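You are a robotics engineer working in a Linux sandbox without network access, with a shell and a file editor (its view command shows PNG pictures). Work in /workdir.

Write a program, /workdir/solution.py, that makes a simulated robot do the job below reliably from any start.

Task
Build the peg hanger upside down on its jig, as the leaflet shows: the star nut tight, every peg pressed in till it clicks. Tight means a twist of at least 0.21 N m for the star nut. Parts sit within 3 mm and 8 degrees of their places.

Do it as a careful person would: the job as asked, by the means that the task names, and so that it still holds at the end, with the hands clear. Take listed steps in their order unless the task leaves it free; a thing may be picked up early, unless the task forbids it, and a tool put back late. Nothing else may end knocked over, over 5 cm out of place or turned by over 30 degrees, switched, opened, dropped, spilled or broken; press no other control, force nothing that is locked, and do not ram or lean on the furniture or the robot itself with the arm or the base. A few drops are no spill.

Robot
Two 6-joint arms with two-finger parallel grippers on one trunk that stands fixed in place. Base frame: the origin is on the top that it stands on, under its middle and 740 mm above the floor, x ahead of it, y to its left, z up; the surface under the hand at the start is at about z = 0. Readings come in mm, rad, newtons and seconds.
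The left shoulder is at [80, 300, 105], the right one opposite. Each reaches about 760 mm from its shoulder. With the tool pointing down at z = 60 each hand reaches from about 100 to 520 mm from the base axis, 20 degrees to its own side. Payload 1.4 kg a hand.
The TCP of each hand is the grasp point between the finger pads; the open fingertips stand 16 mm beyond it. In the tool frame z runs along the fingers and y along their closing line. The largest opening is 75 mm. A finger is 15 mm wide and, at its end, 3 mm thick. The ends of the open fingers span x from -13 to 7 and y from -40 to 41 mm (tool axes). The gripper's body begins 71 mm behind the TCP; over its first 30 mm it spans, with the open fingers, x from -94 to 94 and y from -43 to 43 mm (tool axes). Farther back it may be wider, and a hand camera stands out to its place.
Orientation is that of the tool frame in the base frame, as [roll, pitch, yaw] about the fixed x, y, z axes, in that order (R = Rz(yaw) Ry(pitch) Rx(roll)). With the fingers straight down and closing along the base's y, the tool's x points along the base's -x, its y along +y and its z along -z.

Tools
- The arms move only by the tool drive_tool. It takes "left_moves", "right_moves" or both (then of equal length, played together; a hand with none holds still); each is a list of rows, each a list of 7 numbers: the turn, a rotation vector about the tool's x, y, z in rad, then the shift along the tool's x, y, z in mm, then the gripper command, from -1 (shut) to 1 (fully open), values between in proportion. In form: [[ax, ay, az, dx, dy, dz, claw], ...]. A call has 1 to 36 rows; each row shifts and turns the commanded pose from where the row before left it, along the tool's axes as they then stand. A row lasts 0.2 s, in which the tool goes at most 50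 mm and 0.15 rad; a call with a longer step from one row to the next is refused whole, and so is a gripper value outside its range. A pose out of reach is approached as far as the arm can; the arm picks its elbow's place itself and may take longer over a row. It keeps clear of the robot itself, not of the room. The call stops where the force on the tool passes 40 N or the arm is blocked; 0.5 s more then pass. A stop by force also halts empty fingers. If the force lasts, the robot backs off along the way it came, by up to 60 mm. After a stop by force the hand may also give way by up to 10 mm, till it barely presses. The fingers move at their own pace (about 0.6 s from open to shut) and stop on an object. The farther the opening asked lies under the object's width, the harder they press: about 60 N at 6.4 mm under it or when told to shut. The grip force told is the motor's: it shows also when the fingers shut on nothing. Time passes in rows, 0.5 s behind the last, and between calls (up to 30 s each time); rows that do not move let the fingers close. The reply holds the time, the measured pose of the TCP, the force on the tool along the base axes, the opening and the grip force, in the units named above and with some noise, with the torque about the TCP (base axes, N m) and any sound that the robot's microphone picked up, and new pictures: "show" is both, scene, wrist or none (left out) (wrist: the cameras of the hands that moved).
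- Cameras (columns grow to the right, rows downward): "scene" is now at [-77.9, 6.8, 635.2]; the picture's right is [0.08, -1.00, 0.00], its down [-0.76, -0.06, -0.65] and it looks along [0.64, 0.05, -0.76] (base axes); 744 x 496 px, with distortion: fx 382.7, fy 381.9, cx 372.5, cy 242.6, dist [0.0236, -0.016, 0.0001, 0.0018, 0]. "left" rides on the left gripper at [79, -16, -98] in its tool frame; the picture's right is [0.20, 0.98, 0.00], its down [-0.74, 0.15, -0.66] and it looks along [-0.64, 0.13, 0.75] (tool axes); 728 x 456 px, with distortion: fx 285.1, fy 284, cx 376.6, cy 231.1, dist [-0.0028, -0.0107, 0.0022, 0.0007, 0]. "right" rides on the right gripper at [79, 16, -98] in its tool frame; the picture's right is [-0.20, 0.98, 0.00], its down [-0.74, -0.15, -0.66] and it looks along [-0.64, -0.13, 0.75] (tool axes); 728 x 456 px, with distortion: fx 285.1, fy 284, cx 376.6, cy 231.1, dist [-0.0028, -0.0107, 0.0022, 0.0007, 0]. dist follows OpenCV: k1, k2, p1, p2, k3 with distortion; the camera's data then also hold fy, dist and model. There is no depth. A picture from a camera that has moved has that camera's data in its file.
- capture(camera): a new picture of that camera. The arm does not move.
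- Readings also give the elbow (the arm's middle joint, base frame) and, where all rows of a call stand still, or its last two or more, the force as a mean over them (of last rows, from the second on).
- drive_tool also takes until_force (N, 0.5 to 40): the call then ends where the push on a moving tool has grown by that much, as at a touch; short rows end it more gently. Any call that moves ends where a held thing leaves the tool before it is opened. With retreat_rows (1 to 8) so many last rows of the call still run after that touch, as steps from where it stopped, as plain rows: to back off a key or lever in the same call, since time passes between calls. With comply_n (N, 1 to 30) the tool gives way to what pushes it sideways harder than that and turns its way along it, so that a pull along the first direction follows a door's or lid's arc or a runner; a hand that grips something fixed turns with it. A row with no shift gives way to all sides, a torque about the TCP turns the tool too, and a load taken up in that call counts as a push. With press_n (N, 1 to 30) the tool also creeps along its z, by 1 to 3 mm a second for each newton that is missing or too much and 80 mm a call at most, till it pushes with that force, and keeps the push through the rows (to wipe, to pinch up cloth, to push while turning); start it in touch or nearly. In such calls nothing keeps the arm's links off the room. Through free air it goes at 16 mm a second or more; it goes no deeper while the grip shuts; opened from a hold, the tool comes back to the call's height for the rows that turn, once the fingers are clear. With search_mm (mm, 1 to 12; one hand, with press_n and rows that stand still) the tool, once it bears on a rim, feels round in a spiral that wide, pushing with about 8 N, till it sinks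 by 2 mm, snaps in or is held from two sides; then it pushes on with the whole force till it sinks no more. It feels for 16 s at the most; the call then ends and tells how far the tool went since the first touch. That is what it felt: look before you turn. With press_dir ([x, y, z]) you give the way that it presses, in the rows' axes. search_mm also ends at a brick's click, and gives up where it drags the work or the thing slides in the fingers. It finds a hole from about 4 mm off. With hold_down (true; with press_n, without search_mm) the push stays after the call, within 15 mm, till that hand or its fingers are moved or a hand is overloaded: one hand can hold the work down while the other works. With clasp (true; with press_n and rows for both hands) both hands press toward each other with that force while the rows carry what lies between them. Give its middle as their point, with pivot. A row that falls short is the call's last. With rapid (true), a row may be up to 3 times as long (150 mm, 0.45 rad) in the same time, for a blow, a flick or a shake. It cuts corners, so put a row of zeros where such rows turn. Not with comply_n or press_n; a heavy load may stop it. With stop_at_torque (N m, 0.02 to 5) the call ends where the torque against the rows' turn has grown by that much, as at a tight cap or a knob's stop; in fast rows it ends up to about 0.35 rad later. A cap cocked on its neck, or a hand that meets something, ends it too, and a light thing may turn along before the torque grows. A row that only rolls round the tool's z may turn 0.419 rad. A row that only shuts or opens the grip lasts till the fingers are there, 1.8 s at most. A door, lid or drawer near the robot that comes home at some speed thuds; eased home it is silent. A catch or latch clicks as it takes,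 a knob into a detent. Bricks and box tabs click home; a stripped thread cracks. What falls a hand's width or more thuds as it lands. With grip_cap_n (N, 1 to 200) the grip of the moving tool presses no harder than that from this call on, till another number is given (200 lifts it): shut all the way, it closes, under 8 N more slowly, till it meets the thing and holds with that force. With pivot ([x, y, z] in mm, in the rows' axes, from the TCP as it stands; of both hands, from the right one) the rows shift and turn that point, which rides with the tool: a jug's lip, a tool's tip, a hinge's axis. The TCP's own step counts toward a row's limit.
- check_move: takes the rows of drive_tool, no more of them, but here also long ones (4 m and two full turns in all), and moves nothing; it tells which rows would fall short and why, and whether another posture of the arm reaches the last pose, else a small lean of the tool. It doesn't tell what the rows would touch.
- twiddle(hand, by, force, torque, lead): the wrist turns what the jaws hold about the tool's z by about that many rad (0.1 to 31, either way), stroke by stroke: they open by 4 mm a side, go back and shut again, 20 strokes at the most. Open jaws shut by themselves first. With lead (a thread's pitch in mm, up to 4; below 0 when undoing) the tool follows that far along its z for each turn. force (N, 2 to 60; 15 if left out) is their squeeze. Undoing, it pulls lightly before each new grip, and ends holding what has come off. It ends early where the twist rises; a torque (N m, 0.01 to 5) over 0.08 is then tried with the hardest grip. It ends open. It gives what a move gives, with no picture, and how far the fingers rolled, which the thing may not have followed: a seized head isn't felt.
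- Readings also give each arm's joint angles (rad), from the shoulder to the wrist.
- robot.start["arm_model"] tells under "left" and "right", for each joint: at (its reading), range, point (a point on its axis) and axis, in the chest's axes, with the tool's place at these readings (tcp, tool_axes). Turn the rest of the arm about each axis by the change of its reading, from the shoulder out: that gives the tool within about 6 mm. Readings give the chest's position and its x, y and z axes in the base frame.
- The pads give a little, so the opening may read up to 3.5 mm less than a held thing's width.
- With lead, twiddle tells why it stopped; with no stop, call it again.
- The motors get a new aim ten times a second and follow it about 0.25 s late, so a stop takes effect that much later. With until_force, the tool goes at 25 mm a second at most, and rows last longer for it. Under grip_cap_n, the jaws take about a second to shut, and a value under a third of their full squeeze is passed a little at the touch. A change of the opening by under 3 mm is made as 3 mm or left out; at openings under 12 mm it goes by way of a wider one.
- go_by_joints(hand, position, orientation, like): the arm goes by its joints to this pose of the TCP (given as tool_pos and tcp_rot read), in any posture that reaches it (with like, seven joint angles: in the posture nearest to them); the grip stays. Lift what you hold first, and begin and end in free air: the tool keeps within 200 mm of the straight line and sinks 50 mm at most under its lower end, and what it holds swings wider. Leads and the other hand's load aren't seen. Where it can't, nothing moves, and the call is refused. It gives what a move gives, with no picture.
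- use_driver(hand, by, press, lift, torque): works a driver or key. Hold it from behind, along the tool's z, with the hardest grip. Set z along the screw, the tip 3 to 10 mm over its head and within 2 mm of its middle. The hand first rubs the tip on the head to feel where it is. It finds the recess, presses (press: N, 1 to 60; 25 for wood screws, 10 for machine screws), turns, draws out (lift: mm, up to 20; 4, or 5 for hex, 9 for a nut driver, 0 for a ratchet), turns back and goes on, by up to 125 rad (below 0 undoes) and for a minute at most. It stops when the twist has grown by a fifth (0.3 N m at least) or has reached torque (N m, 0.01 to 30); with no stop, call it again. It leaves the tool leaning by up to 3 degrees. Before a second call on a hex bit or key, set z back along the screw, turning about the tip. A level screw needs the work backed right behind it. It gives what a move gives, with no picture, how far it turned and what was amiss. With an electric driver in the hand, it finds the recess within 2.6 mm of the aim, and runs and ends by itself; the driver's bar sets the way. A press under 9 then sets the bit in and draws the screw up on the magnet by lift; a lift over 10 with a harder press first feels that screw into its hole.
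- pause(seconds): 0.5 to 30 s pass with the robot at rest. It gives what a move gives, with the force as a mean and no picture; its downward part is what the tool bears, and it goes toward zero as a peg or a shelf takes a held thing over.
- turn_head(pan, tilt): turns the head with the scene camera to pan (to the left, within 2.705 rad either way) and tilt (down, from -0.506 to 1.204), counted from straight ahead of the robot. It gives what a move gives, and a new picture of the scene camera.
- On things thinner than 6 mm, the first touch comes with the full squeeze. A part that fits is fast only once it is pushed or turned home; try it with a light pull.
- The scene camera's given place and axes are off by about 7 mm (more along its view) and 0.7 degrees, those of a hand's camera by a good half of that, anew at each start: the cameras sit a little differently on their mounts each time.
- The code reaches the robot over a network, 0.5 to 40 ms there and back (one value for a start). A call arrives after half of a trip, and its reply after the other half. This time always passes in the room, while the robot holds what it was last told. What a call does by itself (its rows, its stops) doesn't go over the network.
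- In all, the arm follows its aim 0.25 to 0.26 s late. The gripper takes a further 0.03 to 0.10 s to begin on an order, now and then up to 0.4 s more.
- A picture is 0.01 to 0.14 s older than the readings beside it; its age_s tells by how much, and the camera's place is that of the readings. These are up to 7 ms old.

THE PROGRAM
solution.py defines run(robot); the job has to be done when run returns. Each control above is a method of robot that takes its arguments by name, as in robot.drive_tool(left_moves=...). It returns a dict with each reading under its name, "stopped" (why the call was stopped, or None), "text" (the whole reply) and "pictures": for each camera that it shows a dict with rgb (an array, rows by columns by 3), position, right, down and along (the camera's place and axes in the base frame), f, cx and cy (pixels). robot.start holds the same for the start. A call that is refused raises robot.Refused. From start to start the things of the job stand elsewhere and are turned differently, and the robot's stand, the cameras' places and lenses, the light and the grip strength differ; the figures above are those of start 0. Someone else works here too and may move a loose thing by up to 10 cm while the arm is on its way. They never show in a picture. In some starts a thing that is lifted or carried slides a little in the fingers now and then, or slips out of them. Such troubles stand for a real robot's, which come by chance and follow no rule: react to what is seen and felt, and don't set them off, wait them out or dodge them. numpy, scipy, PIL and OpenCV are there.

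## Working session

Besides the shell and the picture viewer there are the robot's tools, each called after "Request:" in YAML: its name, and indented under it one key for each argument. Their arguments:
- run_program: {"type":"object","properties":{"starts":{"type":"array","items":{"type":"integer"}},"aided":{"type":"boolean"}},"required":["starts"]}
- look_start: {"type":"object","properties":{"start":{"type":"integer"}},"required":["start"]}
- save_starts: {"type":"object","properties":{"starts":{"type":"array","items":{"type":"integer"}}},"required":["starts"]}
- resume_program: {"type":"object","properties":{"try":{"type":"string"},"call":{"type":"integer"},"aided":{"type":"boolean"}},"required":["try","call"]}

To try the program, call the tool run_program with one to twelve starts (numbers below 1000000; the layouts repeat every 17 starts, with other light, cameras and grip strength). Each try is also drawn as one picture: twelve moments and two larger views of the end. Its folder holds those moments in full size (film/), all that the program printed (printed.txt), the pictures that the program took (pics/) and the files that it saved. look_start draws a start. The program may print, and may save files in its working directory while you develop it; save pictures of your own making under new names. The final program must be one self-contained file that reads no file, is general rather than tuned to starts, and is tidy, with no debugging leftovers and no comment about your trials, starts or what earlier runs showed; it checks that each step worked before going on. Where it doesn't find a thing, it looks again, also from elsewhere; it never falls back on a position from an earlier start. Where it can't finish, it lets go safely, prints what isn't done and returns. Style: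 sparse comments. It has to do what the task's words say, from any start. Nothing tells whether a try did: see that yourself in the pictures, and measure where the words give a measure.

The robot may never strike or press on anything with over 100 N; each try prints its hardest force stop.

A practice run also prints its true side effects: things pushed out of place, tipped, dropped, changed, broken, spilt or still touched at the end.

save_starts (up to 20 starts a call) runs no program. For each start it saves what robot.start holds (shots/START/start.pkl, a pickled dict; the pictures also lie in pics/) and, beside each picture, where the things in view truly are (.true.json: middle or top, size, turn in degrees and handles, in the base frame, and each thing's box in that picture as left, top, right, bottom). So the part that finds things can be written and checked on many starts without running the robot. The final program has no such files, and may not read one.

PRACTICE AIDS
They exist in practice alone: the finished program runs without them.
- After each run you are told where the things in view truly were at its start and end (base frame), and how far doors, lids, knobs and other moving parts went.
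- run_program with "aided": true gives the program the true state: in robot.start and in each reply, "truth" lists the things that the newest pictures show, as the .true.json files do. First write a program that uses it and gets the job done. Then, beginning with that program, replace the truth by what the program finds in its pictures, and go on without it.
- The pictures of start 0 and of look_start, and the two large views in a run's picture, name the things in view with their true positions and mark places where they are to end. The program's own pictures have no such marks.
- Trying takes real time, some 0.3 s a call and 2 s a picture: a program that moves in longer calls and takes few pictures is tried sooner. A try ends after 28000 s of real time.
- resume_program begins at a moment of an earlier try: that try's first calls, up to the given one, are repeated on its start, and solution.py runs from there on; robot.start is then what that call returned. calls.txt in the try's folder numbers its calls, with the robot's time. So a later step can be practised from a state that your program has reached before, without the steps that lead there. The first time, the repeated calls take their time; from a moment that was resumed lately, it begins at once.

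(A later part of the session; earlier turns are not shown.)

View /tmp/l.png

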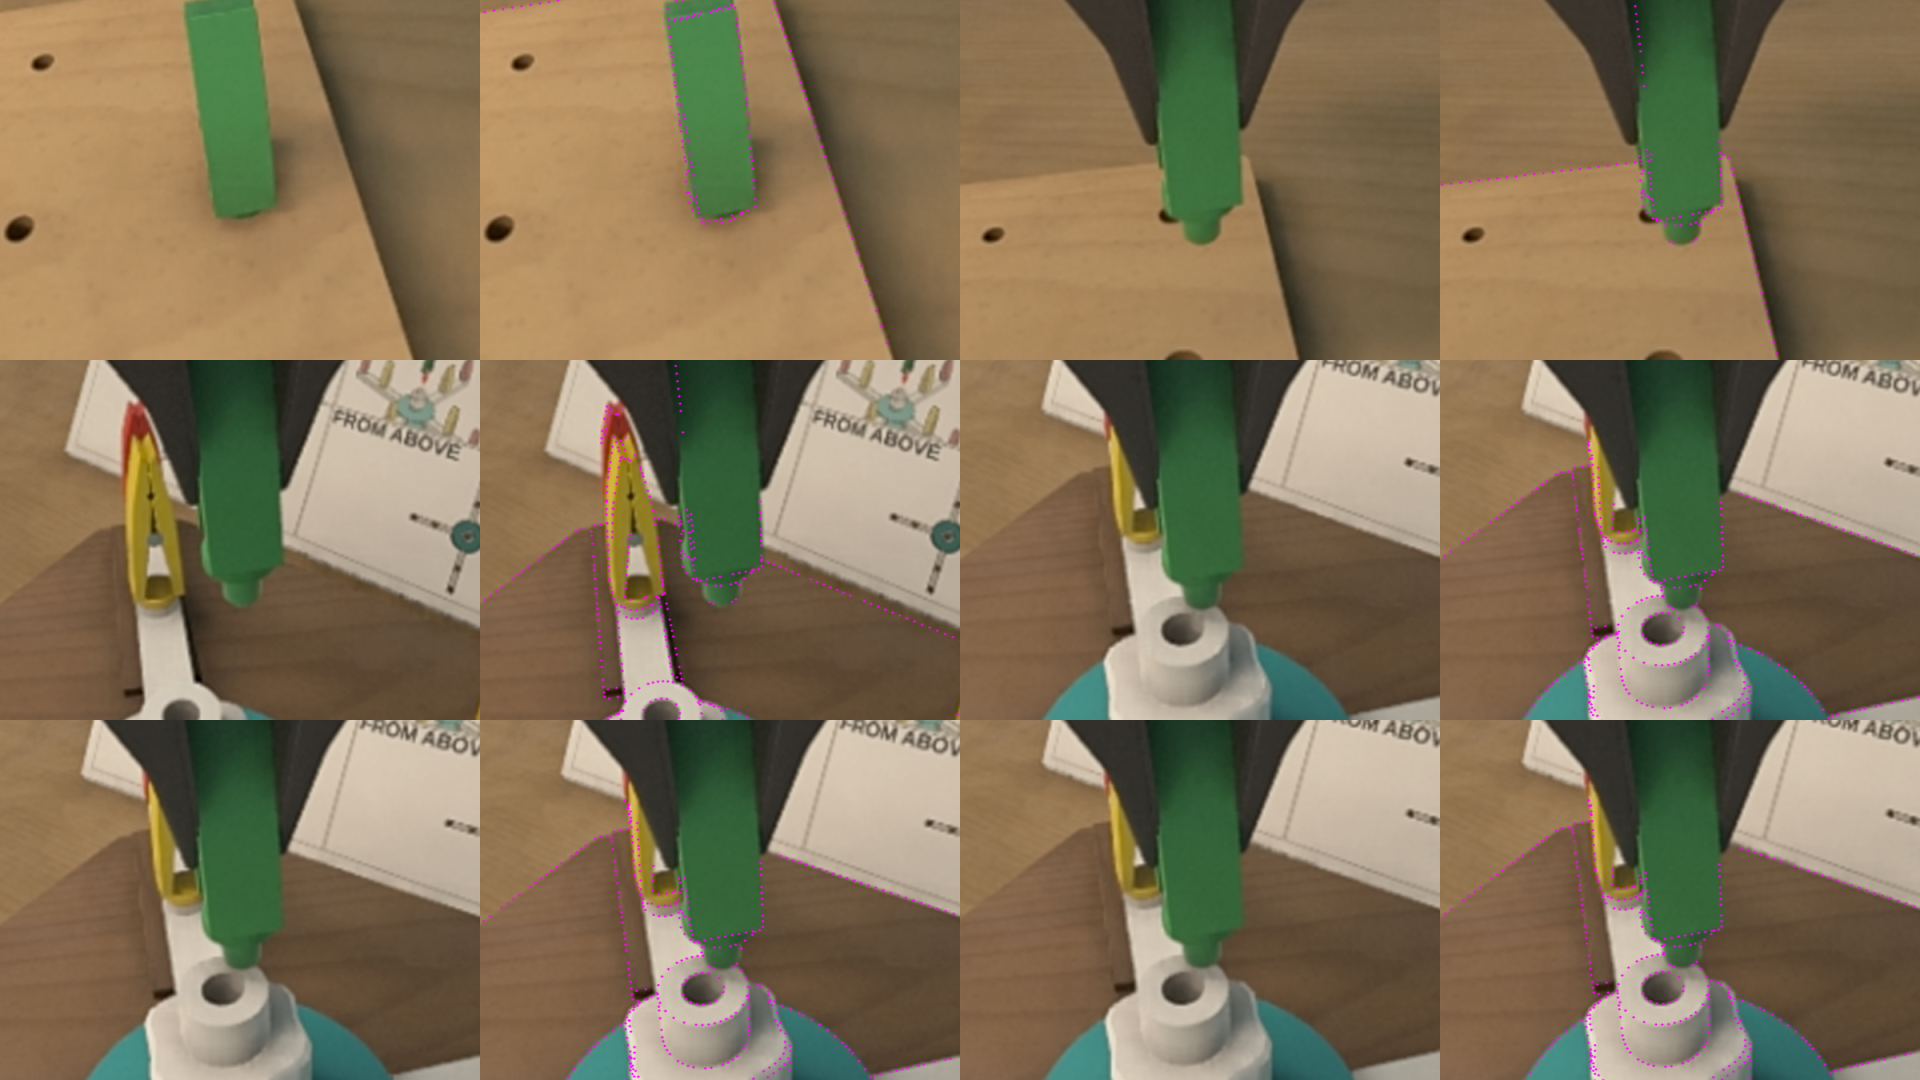

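```bash
cd /workdir && wc -l src/*.py dev/*.py && cat build.sh && cat src/a_geom.py src/b_shapes.py
```

```text
   172 src/a_geom.py
   226 src/b_shapes.py
   313 src/c_vision.py
   300 src/d_arm.py
   215 src/e_plan.py
   335 src/f_eyes.py
   289 src/g_job.py
   389 src/h_main.py
    45 dev/base0.py
    45 dev/bundle.py
    13 dev/crop.py
    13 dev/drift.py
    16 dev/e1.py
    21 dev/e2.py
    15 dev/e3.py
    29 dev/e4.py
    18 dev/e5.py
    28 dev/e6.py
    13 dev/e7.py
    21 dev/e8.py
    18 dev/e9.py
     2 dev/full.py
    62 dev/kin.py
    34 dev/kin0.py
    36 dev/lay.py
    27 dev/lint.py
    63 dev/mock.py
    67 dev/models.py
    15 dev/mont.py
    13 dev/p1.py
    16 dev/p2.py
    25 dev/p3.py
   112 dev/trace.py
    18 dev/util.py
    43 dev/vu.py
  3067 total
#!/bin/bash
# build.sh [experiment.py]
cd /workdir
if [ -n "$1" ]; then cat src/*.py dev/trace.py "$1" > solution.py; else cat src/*.py > solution.py; fi
python -c "compile(open('/workdir/solution.py').read(),'s','exec')"
"""Builds the peg hanger on its jig. Lengths are in mm, angles in rad, poses are 4 x 4 matrices."""
import copy
import functools
import itertools
import re

import cv2
import numpy as np
from scipy.optimize import linear_sum_assignment
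from scipy.spatial import ConvexHull
from scipy.spatial.transform import Rotation

DEG = np.pi / 180
UP = np.array([0., 0, 1])
HANDS = ('left', 'right')


# ---------------------------------------------------------------- geometry

def rx(a):
    c, s = np.cos(a), np.sin(a)
    return np.array([[1, 0, 0], [0, c, -s], [0, s, c]])


def ry(a):
    c, s = np.cos(a), np.sin(a)
    return np.array([[c, 0, s], [0, 1, 0], [-s, 0, c]])


def rz(a):
    c, s = np.cos(a), np.sin(a)
    return np.array([[c, -s, 0], [s, c, 0], [0, 0, 1]])


def pose(p=(0, 0, 0), R=None):
    T = np.eye(4)
    T[:3, 3] = p
    if R is not None:
        T[:3, :3] = R
    return T


def inv(T):
    return pose(-T[:3, :3].T @ T[:3, 3], T[:3, :3].T)


def apply(T, X):
    return np.asarray(X, float) @ T[:3, :3].T + T[:3, 3]


def shifted(T, d):
    return pose(T[:3, 3] + d, T[:3, :3])


def rotvec(R):
    return Rotation.from_matrix(R).as_rotvec()


def rotmat(v):
    return cv2.Rodrigues(np.asarray(v, float))[0]


def nudged(T, v):
    """T moved by v = (shift, turn), given in its own axes."""
    return T @ pose(v[:3], rotmat(v[3:]))


def offset(A, B):
    """The v for which nudged(A, v) is B."""
    D = inv(A) @ B
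    return np.r_[D[:3, 3], rotvec(D[:3, :3])]


def apart(A, B):
    """The shift and the turn from A to B, in the room's axes."""
    return np.r_[B[:3, 3] - A[:3, 3], rotvec(B[:3, :3] @ A[:3, :3].T)]


def blend(A, B, s):
    return nudged(A, s * offset(A, B))


def wrap(a, period=2 * np.pi):
    return (a + period / 2) % period - period / 2


def yaw_of(T):
    return np.arctan2(T[1, 0] - T[0, 1], T[0, 0] + T[1, 1])


def tilt_of(T):
    return np.arccos(np.clip(T[2, 2], -1, 1))


def upright(x, y, z=0., yaw=0.):
    return pose((x, y, z), rz(yaw))


def unit(v):
    v = np.asarray(v, float)
    return v / np.maximum(np.linalg.norm(v, axis=-1, keepdims=True), 1e-12)


def norm(v):
    return np.linalg.norm(v, axis=-1)


# ---------------------------------------------------------------- arm kinematics

BASE = {'left': np.array([60., 300, 0]), 'right': np.array([60., -300, 0])}
SIDE = {'left': 1., 'right': -1.}
FLIP = np.diag([-1., 1, -1])
Q_LOW = np.array([-2.55, -1.535, -1.08, -3.106, -1.535, -2.059])
Q_HIGH = np.array([2.55, 2.059, 1.483, -0.035, 1.535, 2.059])
STIFFNESS = np.array([80., 80, 80, 10, 10, 10])
UPPER, FORE, FORE_ANGLE = 264., np.hypot(245, 60), np.arctan2(245, 60)


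def chain(hand, q):
    """A point and the axis of each joint, and the pose of the TCP."""
    R = rz(q[0])
    points, axes = [BASE[hand]], [UP]
    p = BASE[hand] + R @ [20, 0, 105]
    for i, link in ((1, [0, 0, UPPER]), (2, [245, 0, 60]), (3, [0, 0, -74])):
        points.append(p)
        axes.append(R[:, 1])
        R = R @ ry(q[i])
        p = p + R @ link
    points += [p, p]
    axes.append(R[:, 0])
    R = R @ rx(q[4])
    axes.append(R[:, 2])
    R = R @ rz(q[5])
    return np.array(points), np.array(axes), pose(p + R @ [-44, 0, -166.3], R @ FLIP)


def forward(hand, q):
    return chain(hand, q)[2]


def jacobian(hand, q, at=None):
    points, axes, T = chain(hand, q)
    return np.vstack([np.cross(axes, (T[:3, 3] if at is None else at) - points).T, axes.T])


def inverse(hand, T):
    """Joint angles for a pose of the TCP; beyond reach the elbow's angle comes out past its limit."""
    w = apply(T, [-44, 0, -166.3]) - BASE[hand]
    q1 = np.arctan2(w[1], w[0])
    M = rz(-q1) @ T[:3, :3] @ FLIP
    pitch = np.arctan2(M[0, 2], M[2, 2])
    x = np.hypot(w[0], w[1]) - 20 + 74 * np.sin(pitch)
    z = w[2] - 105 + 74 * np.cos(pitch)
    c = (x * x + z * z - UPPER ** 2 - FORE ** 2) / (2 * UPPER * FORE)
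    bend = np.arccos(np.clip(c, -1, 1)) - max(c - 1, 0)
    q2 = np.arctan2(x, z) - np.arctan2(FORE * np.sin(bend), UPPER + FORE * np.cos(bend))
    q3 = bend - FORE_ANGLE
    return np.array([q1, q2, q3, pitch - q2 - q3, np.arcsin(np.clip(-M[1, 2], -1, 1)), np.arctan2(M[1, 0], M[1, 1])])


def press_lead(hand, q):
    """How far the joints' commands have to lead for each newton with which the TCP presses down."""
    return -jacobian(hand, q)[2] / 1000 / STIFFNESS


def joint_room(q):
    return min(np.min(q - Q_LOW), np.min(Q_HIGH - q))


def pointing(heading, lean):
    """Tool axes with the fingers leaning from straight down toward the heading, closing level."""
    return rz(heading) @ ry(-lean) @ FLIP


# ---------------------------------------------------------------- shapes of the parts

def ring(r, count, centre=(0, 0)):
    a = np.arange(count) * 2 * np.pi / count
    return np.c_[r * np.cos(a), r * np.sin(a)] + centre


def rounded(x0, x1, y0, y1, r, count=4):
    a = np.linspace(0, np.pi / 2, count + 1)
    corners = ((x1 - r, y1 - r), (x0 + r, y1 - r), (x0 + r, y0 + r), (x1 - r, y0 + r))
    return np.vstack([np.c_[np.cos(a + k * np.pi / 2), np.sin(a + k * np.pi / 2)] * r + c for k, c in enumerate(corners)])


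def oblong(x0, x1, y0, y1):
    return np.array([[x1, y1], [x0, y1], [x0, y0], [x1, y0]], float)


def at_level(outline, z):
    return np.c_[outline, np.full(len(outline), z)]


class Shape:
    """Points along the edges of a part, and the convex solids that hide what lies behind them."""
    PLANES = 18

    def __init__(self, colour, spacing=1.5):
        self.colour, self.step = colour, spacing
        self.rows, self.hulls, self.blocks = [], [], []

    def edge(self, a, b, n1, n2, T, weight=1., inner=0):
        length = norm(b - a)
        count = max(1, round(length / self.step + 0.013))
        if weight > 0:
            smooth = np.dot(n1, n2) > 0.85
            rest = np.r_[T[:3, :3] @ (b - a) / length, T[:3, :3] @ n1, T[:3, :3] @ n2, smooth, length / count, weight, inner]
            s = (np.arange(count)[:, None] + 0.5) / count
            self.rows.append(np.c_[apply(T, a + s * (b - a)), np.tile(rest, (count, 1))])

    def solid(self, corners, T=np.eye(4)):
        self.hulls.append(apply(T, corners))

    def loft(self, loops, T=np.eye(4), foot=1., top=1., weight=1.):
        """Edges of a closed skin over anticlockwise loops of points, from the lowest up."""
        loops = np.array(loops)
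        ahead = np.roll(loops, -1, 1)
        sides = unit(np.cross(ahead[1:] - loops[:-1], loops[1:] - ahead[:-1]))
        faces = np.concatenate([np.broadcast_to(-UP, sides[:1].shape), sides, np.broadcast_to(UP, sides[:1].shape)])
        for k, i in itertools.product(range(len(loops)), range(loops.shape[1])):
            part = foot if k == 0 else top if k == len(loops) - 1 else 1
            self.edge(loops[k, i], ahead[k, i], faces[k, i], faces[k + 1, i], T, weight * part)
            if k:
                self.edge(loops[k - 1, i], loops[k, i], sides[k - 1, i - 1], sides[k - 1, i], T, weight)

    def prism(self, outline, z0, z1, T=np.eye(4), solid=None, **weights):
        self.loft([at_level(outline, z0), at_level(outline, z1)], T, **weights)
        solid = outline if solid is None else solid
        if len(solid):
            self.solid(np.vstack([at_level(solid, z0), at_level(solid, z1)]), T)

    def lathe(self, profile, centre=(0, 0), T=np.eye(4), **weights):
        """A round body from (radius, z) pairs."""
        wide = max(r for r, _ in profile)
        count = 24 if wide < 14 else 96
        self.loft([at_level(ring(r * (1 + 3.3 / count ** 2), count, centre), z) for r, z in profile], T, **weights)
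        (r0, z0), (r1, z1) = profile[0], profile[-1]
        z1 -= (wide - r1) / 2
        self.solid(np.vstack([at_level(ring(wide, 16, centre), z) for z in (z0 + (wide - r0) / 2, z1)]), T)

    def hole(self, r, z, centre=(0, 0), T=np.eye(4), weight=1.):
        rim = at_level(ring(r * 1.008, 20, centre), z)
        for a, b in zip(rim, np.roll(rim, -1, 0)):
            self.edge(a, b, UP, unit(np.r_[centre, z] - (a + b) / 2), T, weight, inner=1)

    def block(self, x0, x1, half, z0, z1, corner=0., T=np.eye(4)):
        """A box with rounded upright edges that the arms have to keep clear of."""
        self.blocks.append((T @ pose(((x0 + x1) / 2, 0, (z0 + z1) / 2)), ((x1 - x0) / 2, half, (z1 - z0) / 2, corner)))

    def post(self, r, z0, z1, x=0., T=np.eye(4)):
        self.block(x - r, x + r, r, z0, z1, r, T)

    def done(self, balls=()):
        self.balls = np.array(balls, float).reshape(-1, 4)
        self.corners = np.vstack(self.hulls)
        self.middle = (self.corners.min(0) + self.corners.max(0)) / 2
        rows = np.vstack(self.rows)
        self.points, self.tangents, self.normal1, self.normal2 = (rows[:, k:k + 3] for k in (0, 3, 6, 9))
        self.smooth, self.spacing, self.weight, self.inner = rows[:, 12] > 0, rows[:, 13], rows[:, 14], rows[:, 15]
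        self.rank = np.arange(len(rows)) * 0.618034 % 1
        planes = []
        for corners in self.hulls:
            eq = np.unique(ConvexHull(corners).equations.round(6), axis=0)
            planes.append(np.resize(eq, (self.PLANES, 4)) + [0, 0, 0, 0.2])
        centres = np.array([(c.min(0) + c.max(0)) / 2 for c in self.hulls])
        self.solids = np.array(planes), centres, np.array([norm(c - m).max() for c, m in zip(self.hulls, centres)])
        return self


JIG_Z, PLATE_Z, STUD_Z, PIN_AT, PIN_HEIGHT = 88.2, 93., 139.3, 27., 12.1
BAR_TOP, SOCKET_TOP, SOCKET_AT = 13.4, 17.6, {'yellow': 63.1, 'red': 123.2}
DISC_TOP, NUT_TOP, STEM = 17.8, 32.7, 10.
NUT_SEAT, PITCH = PLATE_Z + BAR_TOP + DISC_TOP + .9, 1.25
PEG_HEIGHT = {'yellow': 65.2, 'red': 48.8, 'green': 57.1}
PEG_WIDTH = {'yellow': 13.1, 'red': 11., 'green': 12.}
STEM_RADIUS = {'yellow': 2.95, 'red': 2.2, 'green': 3.7}
STAND_TOP, STAND_PITCH = 15., 52.
QUARTERS = [upright(0, 0, 0, k * np.pi / 2) for k in range(4)]


def hub_shape():
    s = Shape('teal')
    s.lathe([(43.75, PLATE_Z - 4.6), (43.75, PLATE_Z)], foot=.3)
    s.lathe([(3.7, PLATE_Z), (3.7, STUD_Z - 1.2), (2.7, STUD_Z)], foot=.3)
    s.post(44, JIG_Z, PLATE_Z)
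    s.post(4, PLATE_Z, STUD_Z)
    for T in QUARTERS:
        top = PLATE_Z + PIN_HEIGHT
        s.lathe([(2.8, PLATE_Z), (2.8, top - 1), (2, top)], (PIN_AT, 0), T, foot=.5)
        for y0, y1 in ((9.35, 12), (-12, -9.35)):
            s.prism(oblong(31.85, 41.05, y0, y1), PLATE_Z, PLATE_Z + 8.3, T, foot=.5)
        s.post(3, PLATE_Z, top, PIN_AT, T)
        s.block(32, 41, 12, PLATE_Z, PLATE_Z + 8.3, T=T)
    return s.done()


def jig_shape():
    s, askew = Shape('wood', 3), upright(0, 0, 0, np.pi / 4)
    outline = np.vstack([apply(askew @ T, [[130.4, -102.3, 0], [130.4, 102.3, 0]])[:, :2] for T in QUARTERS])
    s.prism(outline, JIG_Z - 14, JIG_Z, foot=.3, weight=.5)
    s.block(-131, 131, 131, 0, JIG_Z, 40, askew)
    for T in QUARTERS:
        s.prism(oblong(65.25, 159.9, -13.65, 13.65), JIG_Z, PLATE_Z - .15, T, foot=.3, weight=.5)
        s.block(65, 160, 14, JIG_Z, PLATE_Z, T=T)
    return s.done()


def bar_shape():
    s = Shape('white')
    s.prism(rounded(-11.15, 135, -8, 8, 4.4, 3), 0, BAR_TOP, foot=.5)
    s.hole(3.5, BAR_TOP, weight=2)
    for colour, x in SOCKET_AT.items():
        s.lathe([(7.85, BAR_TOP), (7.85, SOCKET_TOP)], (x, 0), foot=.3)
        s.hole(STEM_RADIUS[colour] + .45, SOCKET_TOP, (x, 0), weight=2)
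    s.block(-11, 135, 8, 0, SOCKET_TOP, 4)
    return s.done([(x, 0, 8, 10) for x in np.linspace(-3, 127, 12)])


def disc_shape():
    s = Shape('teal')
    s.lathe([(40, 0), (40, 4.6)], foot=.5)
    s.lathe([(13, 4.6), (13, DISC_TOP)], foot=.5)
    s.hole(4.45, DISC_TOP, weight=2)
    s.post(40, 0, 5)
    s.post(13, 5, DISC_TOP)
    return s.done([(x, y, 3, 6) for x, y in np.vstack([ring(35, 18), ring(22, 10)])] + [(0, 0, 9, 12)])


def nut_shape():
    s = Shape('white', 1.2)
    star = 16.78 + np.cos(np.arange(72) * np.pi / 6)[:, None]
    s.loft([at_level(ring(1, 72) * (star - cut), z) for cut, z in ((0, 0), (0, 19.1), (1, 20.1))], foot=.5)
    s.solid(np.vstack([at_level(ring(17.2, 6), z) for z in (0, 19.8)]))
    s.lathe([(8.95, 20.1), (8.95, NUT_TOP)], foot=.3)
    s.hole(4.15, NUT_TOP, weight=2)
    s.post(18, 0, 20.3)
    s.post(9, 20.3, NUT_TOP)
    return s.done([(x, y, 9, 11) for x, y in ring(9, 6)] + [(0, 0, 25, 10)])


def peg_shape(colour):
    """The origin is under the flange; x stands square on the two flat faces."""
    s, height, half, r = Shape(colour, 1.2), PEG_HEIGHT[colour], PEG_WIDTH[colour] / 2, STEM_RADIUS[colour]
    side = [(y, 4.1 + k * (height - 4.1)) for y, k in ((8.85, 0), (7.55, .48), (6.3, .69), (2.4, 1))]
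    other = [(-y, z) for y, z in side[::-1]]
    crotch = 4.1 + .49 * (height - 4.1)
    outline = side + [(0, height - 2.7)] + other + [(-5.4, 4.1), (-1.7, crotch), (1.7, crotch), (5.4, 4.1)]
    solid = side[:3] + [(2.4, height - 2.7), (-2.4, height - 2.7)] + other[1:]
    s.prism(np.array(outline), -half, half, pose(R=np.roll(np.eye(3), 1, 0)), np.array(solid))
    s.lathe([(7.3, 0), (7.3, 5)], foot=.5)
    s.lathe([(r - .7, -STEM), (r, .8 - STEM), (r, 0)], top=0, weight=2)
    s.block(-7, 7, 9, 0, .7 * height)
    s.block(-7, 7, 5, .7 * height, height)
    return s.done([(0, 0, z, 9) for z in np.linspace(7, height - 7, 5)] + [(0, 0, 3 - STEM, 3)])


def stand_shape():
    s = Shape('wood', 3)
    s.prism(rounded(-78, 78, -78, 78, 4.8, 3), 0, STAND_TOP, foot=.3, weight=.5)
    s.block(-78, 78, 78, 0, STAND_TOP)
    return s.done()


SHEET = pose(R=ry(25 * DEG))


def leaflet_shape():
    """The origin is the middle of the sheet's foot; it leans back along x."""
    s = Shape('white', 4)
    s.prism(oblong(0, 3, -210, 210), 0, 297, SHEET, weight=.5)
    s.block(-5, 40, 215, 0, 302, T=SHEET)
    s.block(60, 200, 215, 0, 100)
    return s.done()


def finger_shape(side):
    s = Shape('dark', 2)
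    levels = ((-38, -54.1, 4.85, 2.4, 18.3), (-12.9, -31.2, 5, 1.1, 7.7), (13.5, -7, 5.1, -.3, 2.9))
    loops = [at_level(oblong(x0, x1, *sorted((side * y0, side * y1))), z) for z, x0, x1, y0, y1 in levels]
    s.loft(loops, foot=0)
    root = [(x, side * y, z) for x in (-90, 6) for y in (3, 27) for z in (-60, -80)]
    for corners in (np.vstack(loops[1:]), np.vstack(loops[:2]), np.vstack([loops[0], root])):
        s.solid(corners)
    return s.done()


SHAPES = dict(hub=hub_shape(), jig=jig_shape(), bar=bar_shape(), disc=disc_shape(), nut=nut_shape(),
              stand=stand_shape(), leaflet=leaflet_shape(), **{c: peg_shape(c) for c in PEG_HEIGHT})
FINGERS = {side: finger_shape(side) for side in (1, -1)}


def rests_of(kind):
    """The ways in which a part can lie on a level surface."""
    turns = dict(bar=[rx(k * np.pi / 2) for k in range(4)], disc=[rx(0), rx(np.pi)],
                 nut=[rx(0), rx(np.pi), ry(90 * DEG) @ rz(30 * DEG)]).get(kind, [ry(91 * DEG), rx(-92.6 * DEG)])
    return [pose(-UP * (SHAPES[kind].corners @ R[2]).min(), R) for R in turns]
```

```bash
cd /workdir && cat src/c_vision.py
```

```text
# ---------------------------------------------------------------- pictures

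def ramp(x, zero, one):
    return np.clip((x - zero) / (one - zero), 0, 1)


def colour_match(rgb, colour):
    """How well each colour (last axis, 0 to 255) fits a material, from 0 to 1."""
    hsv = cv2.cvtColor(np.asarray(rgb, np.float32).reshape(1, -1, 3), cv2.COLOR_RGB2HSV).reshape(rgb.shape)
    h, s, v = hsv[..., 0], hsv[..., 1], hsv[..., 2]

    def hue(middle, half, soft):
        return ramp(np.abs(wrap(h - middle, 360)), half + soft, half)
    if colour == 'teal':
        return hue(178, 12, 8) * ramp(s, .3, .5) * ramp(v, 12, 25)
    if colour == 'white':
        return ramp(s, .42, .28) * ramp(v, 45, 80)
    if colour == 'red':
        return hue(0, 12, 7) * ramp(s, .5, .62) * ramp(v, 25, 45)
    if colour == 'yellow':
        return hue(50, 8, 5) * ramp(s, .62, .75) * ramp(v, 30, 55)
    if colour == 'green':
        return hue(125, 28, 15) * ramp(s, .25, .4) * ramp(v, 15, 30)
    if colour == 'wood':
        return hue(27, 13, 10) * ramp(s, .2, .35)
    return ramp(v, 130, 70) * ramp(s * v, 45, 25)


class View:
    """One picture, its lens, and the pose of its camera."""

    def __init__(self, picture):
        self.rgb = picture['rgb'].astype(np.float32)
        self.K = np.array([[picture['f'], 0, picture['cx']], [0, picture.get('fy', picture['f']), picture['cy']], [0, 0, 1]])
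        self.dist = np.array(picture.get('dist', np.zeros(5)), float)
        axes = np.array([picture['right'], picture['down'], picture['along']]).T
        self.expect(pose(picture['position'], Rotation.from_matrix(axes).as_matrix()))
        self.size = np.array(self.rgb.shape[1::-1])
        self.hidden = np.zeros(self.rgb.shape[:2], bool)
        self.maps = {}

    def expect(self, T, spread=None):
        self.T, self.expected, self.spread = T, T, spread

    def colour(self, name):
        if name not in self.maps:
            self.maps[name] = colour_match(cv2.GaussianBlur(self.rgb, (0, 0), 0.7), name).astype(np.float32)
        return self.maps[name]

    def pixels(self, X):
        """Pixels of points given in the camera's axes."""
        z = np.maximum(X[..., 2], 1.)
        x, y = X[..., 0] / z, X[..., 1] / z
        k1, k2, p1, p2, k3 = self.dist
        r2 = np.minimum(x * x + y * y, 3.)
        g = 1 + r2 * (k1 + r2 * (k2 + r2 * k3))
        u = x * g + 2 * p1 * x * y + p2 * (r2 + 2 * x * x)
        v = y * g + p1 * (r2 + 2 * y * y) + 2 * p2 * x * y
        return np.stack([u * self.K[0, 0] + self.K[0, 2], v * self.K[1, 1] + self.K[1, 2]], -1)

    def project(self, X):
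        return self.pixels(apply(inv(self.T), X))

    def rays(self, uv):
        xy = cv2.undistortPoints(np.asarray(uv, float).reshape(-1, 1, 2), self.K, self.dist).reshape(-1, 2)
        return unit(np.c_[xy, np.ones(len(xy))] @ self.T[:3, :3].T)

    def on_level(self, uv, z):
        d = self.rays(uv)
        return self.T[:3, 3] + d * ((z - self.T[2, 3]) / np.minimum(d[:, 2], -1e-3))[:, None]

    def shows(self, uv, border=3):
        ok = np.all((uv > border) & (uv < self.size - 1 - border), -1)
        ij = np.clip(uv, 0, self.size - 1).round().astype(int)
        return ok & ~self.hidden[ij[..., 1], ij[..., 0]]

    def outline(self, hulls, grow=0):
        """The pixels that convex solids cover; their corners are given in the camera's axes."""
        mask = np.zeros(self.hidden.shape, np.uint8)
        for X in hulls:
            if X[:, 2].min() > 5:
                cv2.fillConvexPoly(mask, cv2.convexHull(np.round(self.pixels(X) * 8).astype(np.int32)), 1, shift=3)
        return cv2.dilate(mask, cv2.getStructuringElement(cv2.MORPH_ELLIPSE, (2 * grow + 1,) * 2)) > 0

    def covered_by(self, bodies, grow=0):
        return self.outline([apply(b.in_camera(self), X) for b in bodies for X in b.shape.hulls], grow)

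    def hide_balls(self, balls):
        mask = self.hidden.astype(np.uint8)
        for X, r in zip(apply(inv(self.T), balls[:, :3]), balls[:, 3]):
            if X[2] > r + 10 and norm(X[:2]) < 1.7 * X[2]:
                size = r * self.K[0, 0] * norm(X) / X[2] ** 2
                cv2.circle(mask, tuple(int(c) for c in self.pixels(X)), int(size) + 2, 1, -1)
        self.hidden = mask > 0


def sample(image, uv):
    uv = uv.astype(np.float32)
    return cv2.remap(image, uv[..., 0], uv[..., 1], cv2.INTER_LINEAR, borderMode=cv2.BORDER_REPLICATE)


# ---------------------------------------------------------------- fitting shapes to edges

def solids_seen(view, bodies):
    """The bodies' convex solids in the camera's axes: planes, centres and radii."""
    parts = []
    for body in bodies:
        C, (planes, centres, radii) = body.in_camera(view), body.shape.solids
        parts.append((planes @ inv(C), apply(C, centres), radii))
    return [np.concatenate(column) for column in zip(*parts)]


def unhidden(solids, X):
    planes, centres, radii = solids
    free, length = np.ones(len(X), bool), norm(X)
    d = X / length[:, None]
    along = d @ centres.T
    near = (np.sum(centres ** 2, 1) - along ** 2 < radii ** 2) & (along - radii < length[:, None]) & (along + radii > 0)
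    i, j = np.nonzero(near)
    if len(i):
        rate = np.einsum('nkc,nc->nk', planes[j, :, :3], d[i])
        t = -planes[j, :, 3] / np.where(np.abs(rate) < 1e-9, 1e-9, rate)
        enter = np.max(np.where(rate < -1e-9, t, 0), 1)
        leave = np.minimum(np.min(np.where(rate >= -1e-9, t, 1e9), 1), length[i])
        free[i[enter < leave]] = False
    return free


class Body:
    """A shape at a pose: in the room, or, if it is held, in the axes of that hand's camera.
    slack holds how far the pose may be off, along and about its own axes."""

    def __init__(self, shape, T, slack=None, held=False):
        self.shape, self.T, self.expected, self.held = shape, T, T, held
        self.slack = None if slack is None else np.array(slack, float)
        self.weight, self.support, self.seen, self.cov = shape.weight, 0., 0., None

    def found(self, least=15):
        return self.seen >= least and self.support > 0.5

    def in_camera(self, view):
        return self.T if self.held else inv(view.T) @ self.T


def visible_edges(view, body, solids):
    """Indices of the body's edge points that the picture should show, about 3 px apart."""
    e, C = body.shape, body.in_camera(view)
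    eye = inv(C)[:3, 3]
    sight = unit(eye - e.points)
    f1, f2 = np.sum(sight * e.normal1, 1), np.sum(sight * e.normal2, 1)
    outline = (f1 > 0) != (f2 > 0)
    narrow = (np.minimum(f1, f2) > 0) & (np.minimum(f1, f2) < 0.1)
    keep = np.where(e.smooth, outline, np.maximum(f1, f2) > 0.03) & ~(narrow & ~e.smooth & (e.inner == 0))
    across = norm(np.cross(sight, e.tangents))
    keep &= (across > 0.3) & (e.rank < across * e.spacing * view.K[0, 0] / norm(eye - e.points) / 3)
    idx = np.nonzero(keep)[0]
    X = apply(C, e.points[idx])
    shown = (X[:, 2] > 15) & view.shows(view.pixels(X))
    idx = idx[shown][unhidden(solids, X[shown])]
    return idx, outline[idx], (e.normal1 + e.normal2)[idx]


def edge_candidates(view, body, solids, reach):
    """For each visible edge point: its pixel, the direction across the edge, and the likely edges on that line."""
    idx, outline, out = visible_edges(view, body, solids)
    if len(idx) < 3:
        return None
    e, C = body.shape, body.in_camera(view)
    X = apply(C, e.points[idx])
    uv = view.pixels(X)
    along = unit(view.pixels(X + 0.1 * e.tangents[idx] @ C[:3, :3].T) - uv)
    n = along[:, ::-1] * [1, -1]
    rim = e.inner[idx] > 0
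    out = np.where(rim[:, None], e.normal2[idx], out)
    n *= np.where(np.sum((view.pixels(X + 0.1 * out @ C[:3, :3].T) - uv) * n, 1) < 0, -1, 1)[:, None]
    steps = np.arange(-reach - 3, reach + 4.)
    line = uv[:, None] + steps[:, None] * n[:, None]
    rgb = sum(sample(view.rgb, line + k * along[:, None]) for k in (-1, 0, 1)) / 3
    slope = (rgb[:, 2:] - rgb[:, :-2]) / 2
    grad = norm(slope)
    mid, low, high = grad[:, 2:-2], grad[:, 1:-3], grad[:, 3:-1]
    where = steps[3:-3] + np.clip(0.5 * (high - low) / np.maximum(2 * mid - low - high, 1e-6), -.5, .5)
    contrast = mid / (norm(rgb[:, 3:-3]) + 40)
    like = (mid >= low) * (mid > high) * contrast ** 2 / (contrast ** 2 + 0.025 ** 2)
    match = sample(view.colour(e.colour), line)
    inside, outside = np.maximum(match[:, :-6], match[:, 1:-5]), match[:, 6:]
    darker = slope[:, 2:-2].sum(-1) < 0
    like *= np.where(rim[:, None], (0.1 + 0.9 * inside) * darker,
                     np.where(outline[:, None], (0.03 + 0.97 * inside) * (1 - 0.6 * outside),
                              (0.1 + 0.9 * inside) * (0.3 + 0.7 * outside) * 0.6))
    like *= view.shows(line[:, 3:-3], 1)
    best = np.argsort(-like, 1)[:, :4]
    return dict(idx=idx, points=e.points[idx], uv=uv, n=n, weight=body.weight[idx],
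                where=np.take_along_axis(where, best, 1), like=np.take_along_axis(like, best, 1))


def edge_pull(view, body, c, sigma):
    """Residuals across the edges, their weights, and their slopes for the body's and the camera's pose."""
    C = body.in_camera(view)
    X = apply(C, c['points'])
    miss = c['where'] - np.sum((view.pixels(X) - c['uv']) * c['n'], 1)[:, None]
    w = c['like'] * np.exp(-0.5 * (miss / sigma) ** 2)
    total = w.sum(1)
    residual = (w * miss).sum(1) / np.maximum(total, 1e-9)
    g = c['n'] * view.K[0, 0] / X[:, 2:]
    g = np.c_[g, -np.sum(g * X[:, :2], 1) / X[:, 2]]
    own = g @ C[:3, :3]
    return residual, total / (total + 0.08), np.c_[own, np.cross(c['points'], own)], -np.c_[g, np.cross(X, g)]


def fit(view, bodies, reaches=(10, 5, 3), blockers=(), steady=False):
    """Moves the camera and the bodies, as far as their slack lets them, till the shapes lie on the picture's edges."""
    loose = [b for b in bodies if b.slack is not None]
    start = [view.T if steady else view.expected] + [b.expected for b in loose]
    priors = [np.eye(6) * 1e12 if steady else np.linalg.inv(view.spread)]
    priors += [np.diag(b.slack ** -2.) if b.slack.ndim == 1 else np.linalg.inv(b.slack) for b in loose]
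    size = 6 * len(start)
    for reach in reaches:
        solids = solids_seen(view, [*bodies, *blockers])
        found = [(b, edge_candidates(view, b, solids, reach)) for b in bodies]
        for sigma in np.geomspace(reach * 0.6, max(reach * 0.2, 0.6), 5):
            H, rhs = np.zeros((size, size)), np.zeros(size)
            for b, c in found:
                if c is None:
                    b.support = b.seen = 0.
                    continue
                residual, w, own, camera = edge_pull(view, b, c, sigma)
                b.seen, b.support = c['weight'].sum(), np.average(w, weights=c['weight'])
                J = np.zeros((len(w), size))
                if not b.held:
                    J[:, :6] = camera
                if b.slack is not None:
                    k = 6 + 6 * loose.index(b)
                    J[:, k:k + 6] = own
                w = w * c['weight'] / (0.5 + sigma) ** 2
                H += J.T @ (J * w[:, None])
                rhs += J.T @ (w * residual)
            for k, thing in enumerate([view] + loose):
                s = slice(6 * k, 6 * k + 6)
                H[s, s] += priors[k]
                rhs[s] -= priors[k] @ offset(start[k], thing.T)
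            cov = np.linalg.inv(H)
            step = cov @ rhs
            for k, thing in list(enumerate([view] + loose))[steady:]:
                thing.T = nudged(thing.T, step[6 * k:6 * k + 6])
                thing.cov = cov[6 * k:6 * k + 6, 6 * k:6 * k + 6]
    return sum(b.support * b.seen for b in bodies)


# ---------------------------------------------------------------- searching a picture

def pattern_scores(view, image, inside, outside, places, yaws):
    """How much more of the image's colour lies at the inside points than at the outside ones, by place and yaw."""
    image = np.where(view.hidden, 0.3, image).astype(np.float32)
    points, to_camera = np.vstack([inside, outside]), inv(view.T)
    origins = apply(to_camera, places).astype(np.float32)[:, None]
    scores = np.zeros((len(places), len(yaws)))
    for k, yaw in enumerate(yaws):
        uv = view.pixels(origins + (points @ (to_camera[:3, :3] @ rz(yaw)).T).astype(np.float32)).astype(np.float32)
        value = cv2.remap(image, uv[..., 0], uv[..., 1], cv2.INTER_LINEAR, borderValue=0.3)
        scores[:, k] = value[:, :len(inside)].mean(1) - value[:, len(inside):].sum(1) / max(len(outside), 1)
    return scores


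def grid_round(near, within, pitch, z):
    steps = np.arange(-within, within + 1., pitch)
    return at_level(np.stack(np.meshgrid(steps, steps), -1).reshape(-1, 2) + near[:2], z)


def coloured_places(view, image, z, pitch, near, within):
    """Grid points at height z whose pixels have the colour."""
    X = grid_round(near, within, pitch, z)
    C = apply(inv(view.T), X)
    uv = view.pixels(C)
    keep = (C[:, 2] > 30) & (norm(C[:, :2]) < 1.7 * C[:, 2]) & view.shows(uv)
    X, ij = X[keep], uv[keep].round().astype(int)
    X = X[image[ij[:, 1], ij[:, 0]] > 0.4]
    return X[::1 + len(X) // 12000]


def best_places(scores, places, yaws, spacing, count, least):
    top, found = scores.max(1), []
    while len(found) < count and len(top) and top.max() > least:
        i = top.argmax()
        found.append((upright(*places[i], yaws[scores[i].argmax()]), top[i]))
        top[norm(places - places[i]) < spacing] = -1
    return found


def search(view, shape, rest, near, within, count, yaws, known=None):
    """Likely poses of a shape that lies as in the pose rest, but anywhere and at any of the yaws."""
    corners = apply(rest, shape.corners)
    low, high = corners.min(0), corners.max(0)
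    middle = (low + high) / 2
    hull = corners[ConvexHull(corners[:, :2]).vertices, :2] - middle[:2]
    ends = np.roll(hull, -1, 0)
    run = np.r_[0, np.cumsum(norm(ends - hull))]
    at = np.linspace(0, run[-1], 24, endpoint=False)
    rim = np.stack([np.interp(at, run, np.r_[hull[:, k], hull[0, k]]) for k in (0, 1)], 1)
    away = unit(np.roll(rim, -1, 0) - np.roll(rim, 1, 0))[:, ::-1] * [1, -1]
    narrow = (high - low)[:2].min()
    level = low[2] + min(high[2] - low[2], 22) * .55
    inside = at_level(np.vstack([rim - away * min(.3 * narrow, 6), rim[::3] / 2]), 0)
    outside = at_level(rim + away * (4 + (high[2] - low[2]) * .5 if high[2] - low[2] < 35 else 14), 0)
    image = view.colour(shape.colour) * (1 if known is None else ~known)
    places = coloured_places(view, image, level, 3., near, within)
    if not len(places):
        return []
    scores = pattern_scores(view, image, inside, outside, places, yaws)
    origin = pose(-np.r_[middle[:2], level]) @ rest
    return [T @ origin for T, _ in best_places(scores, places, yaws, max(narrow * .7, 12), count, .3)]
```

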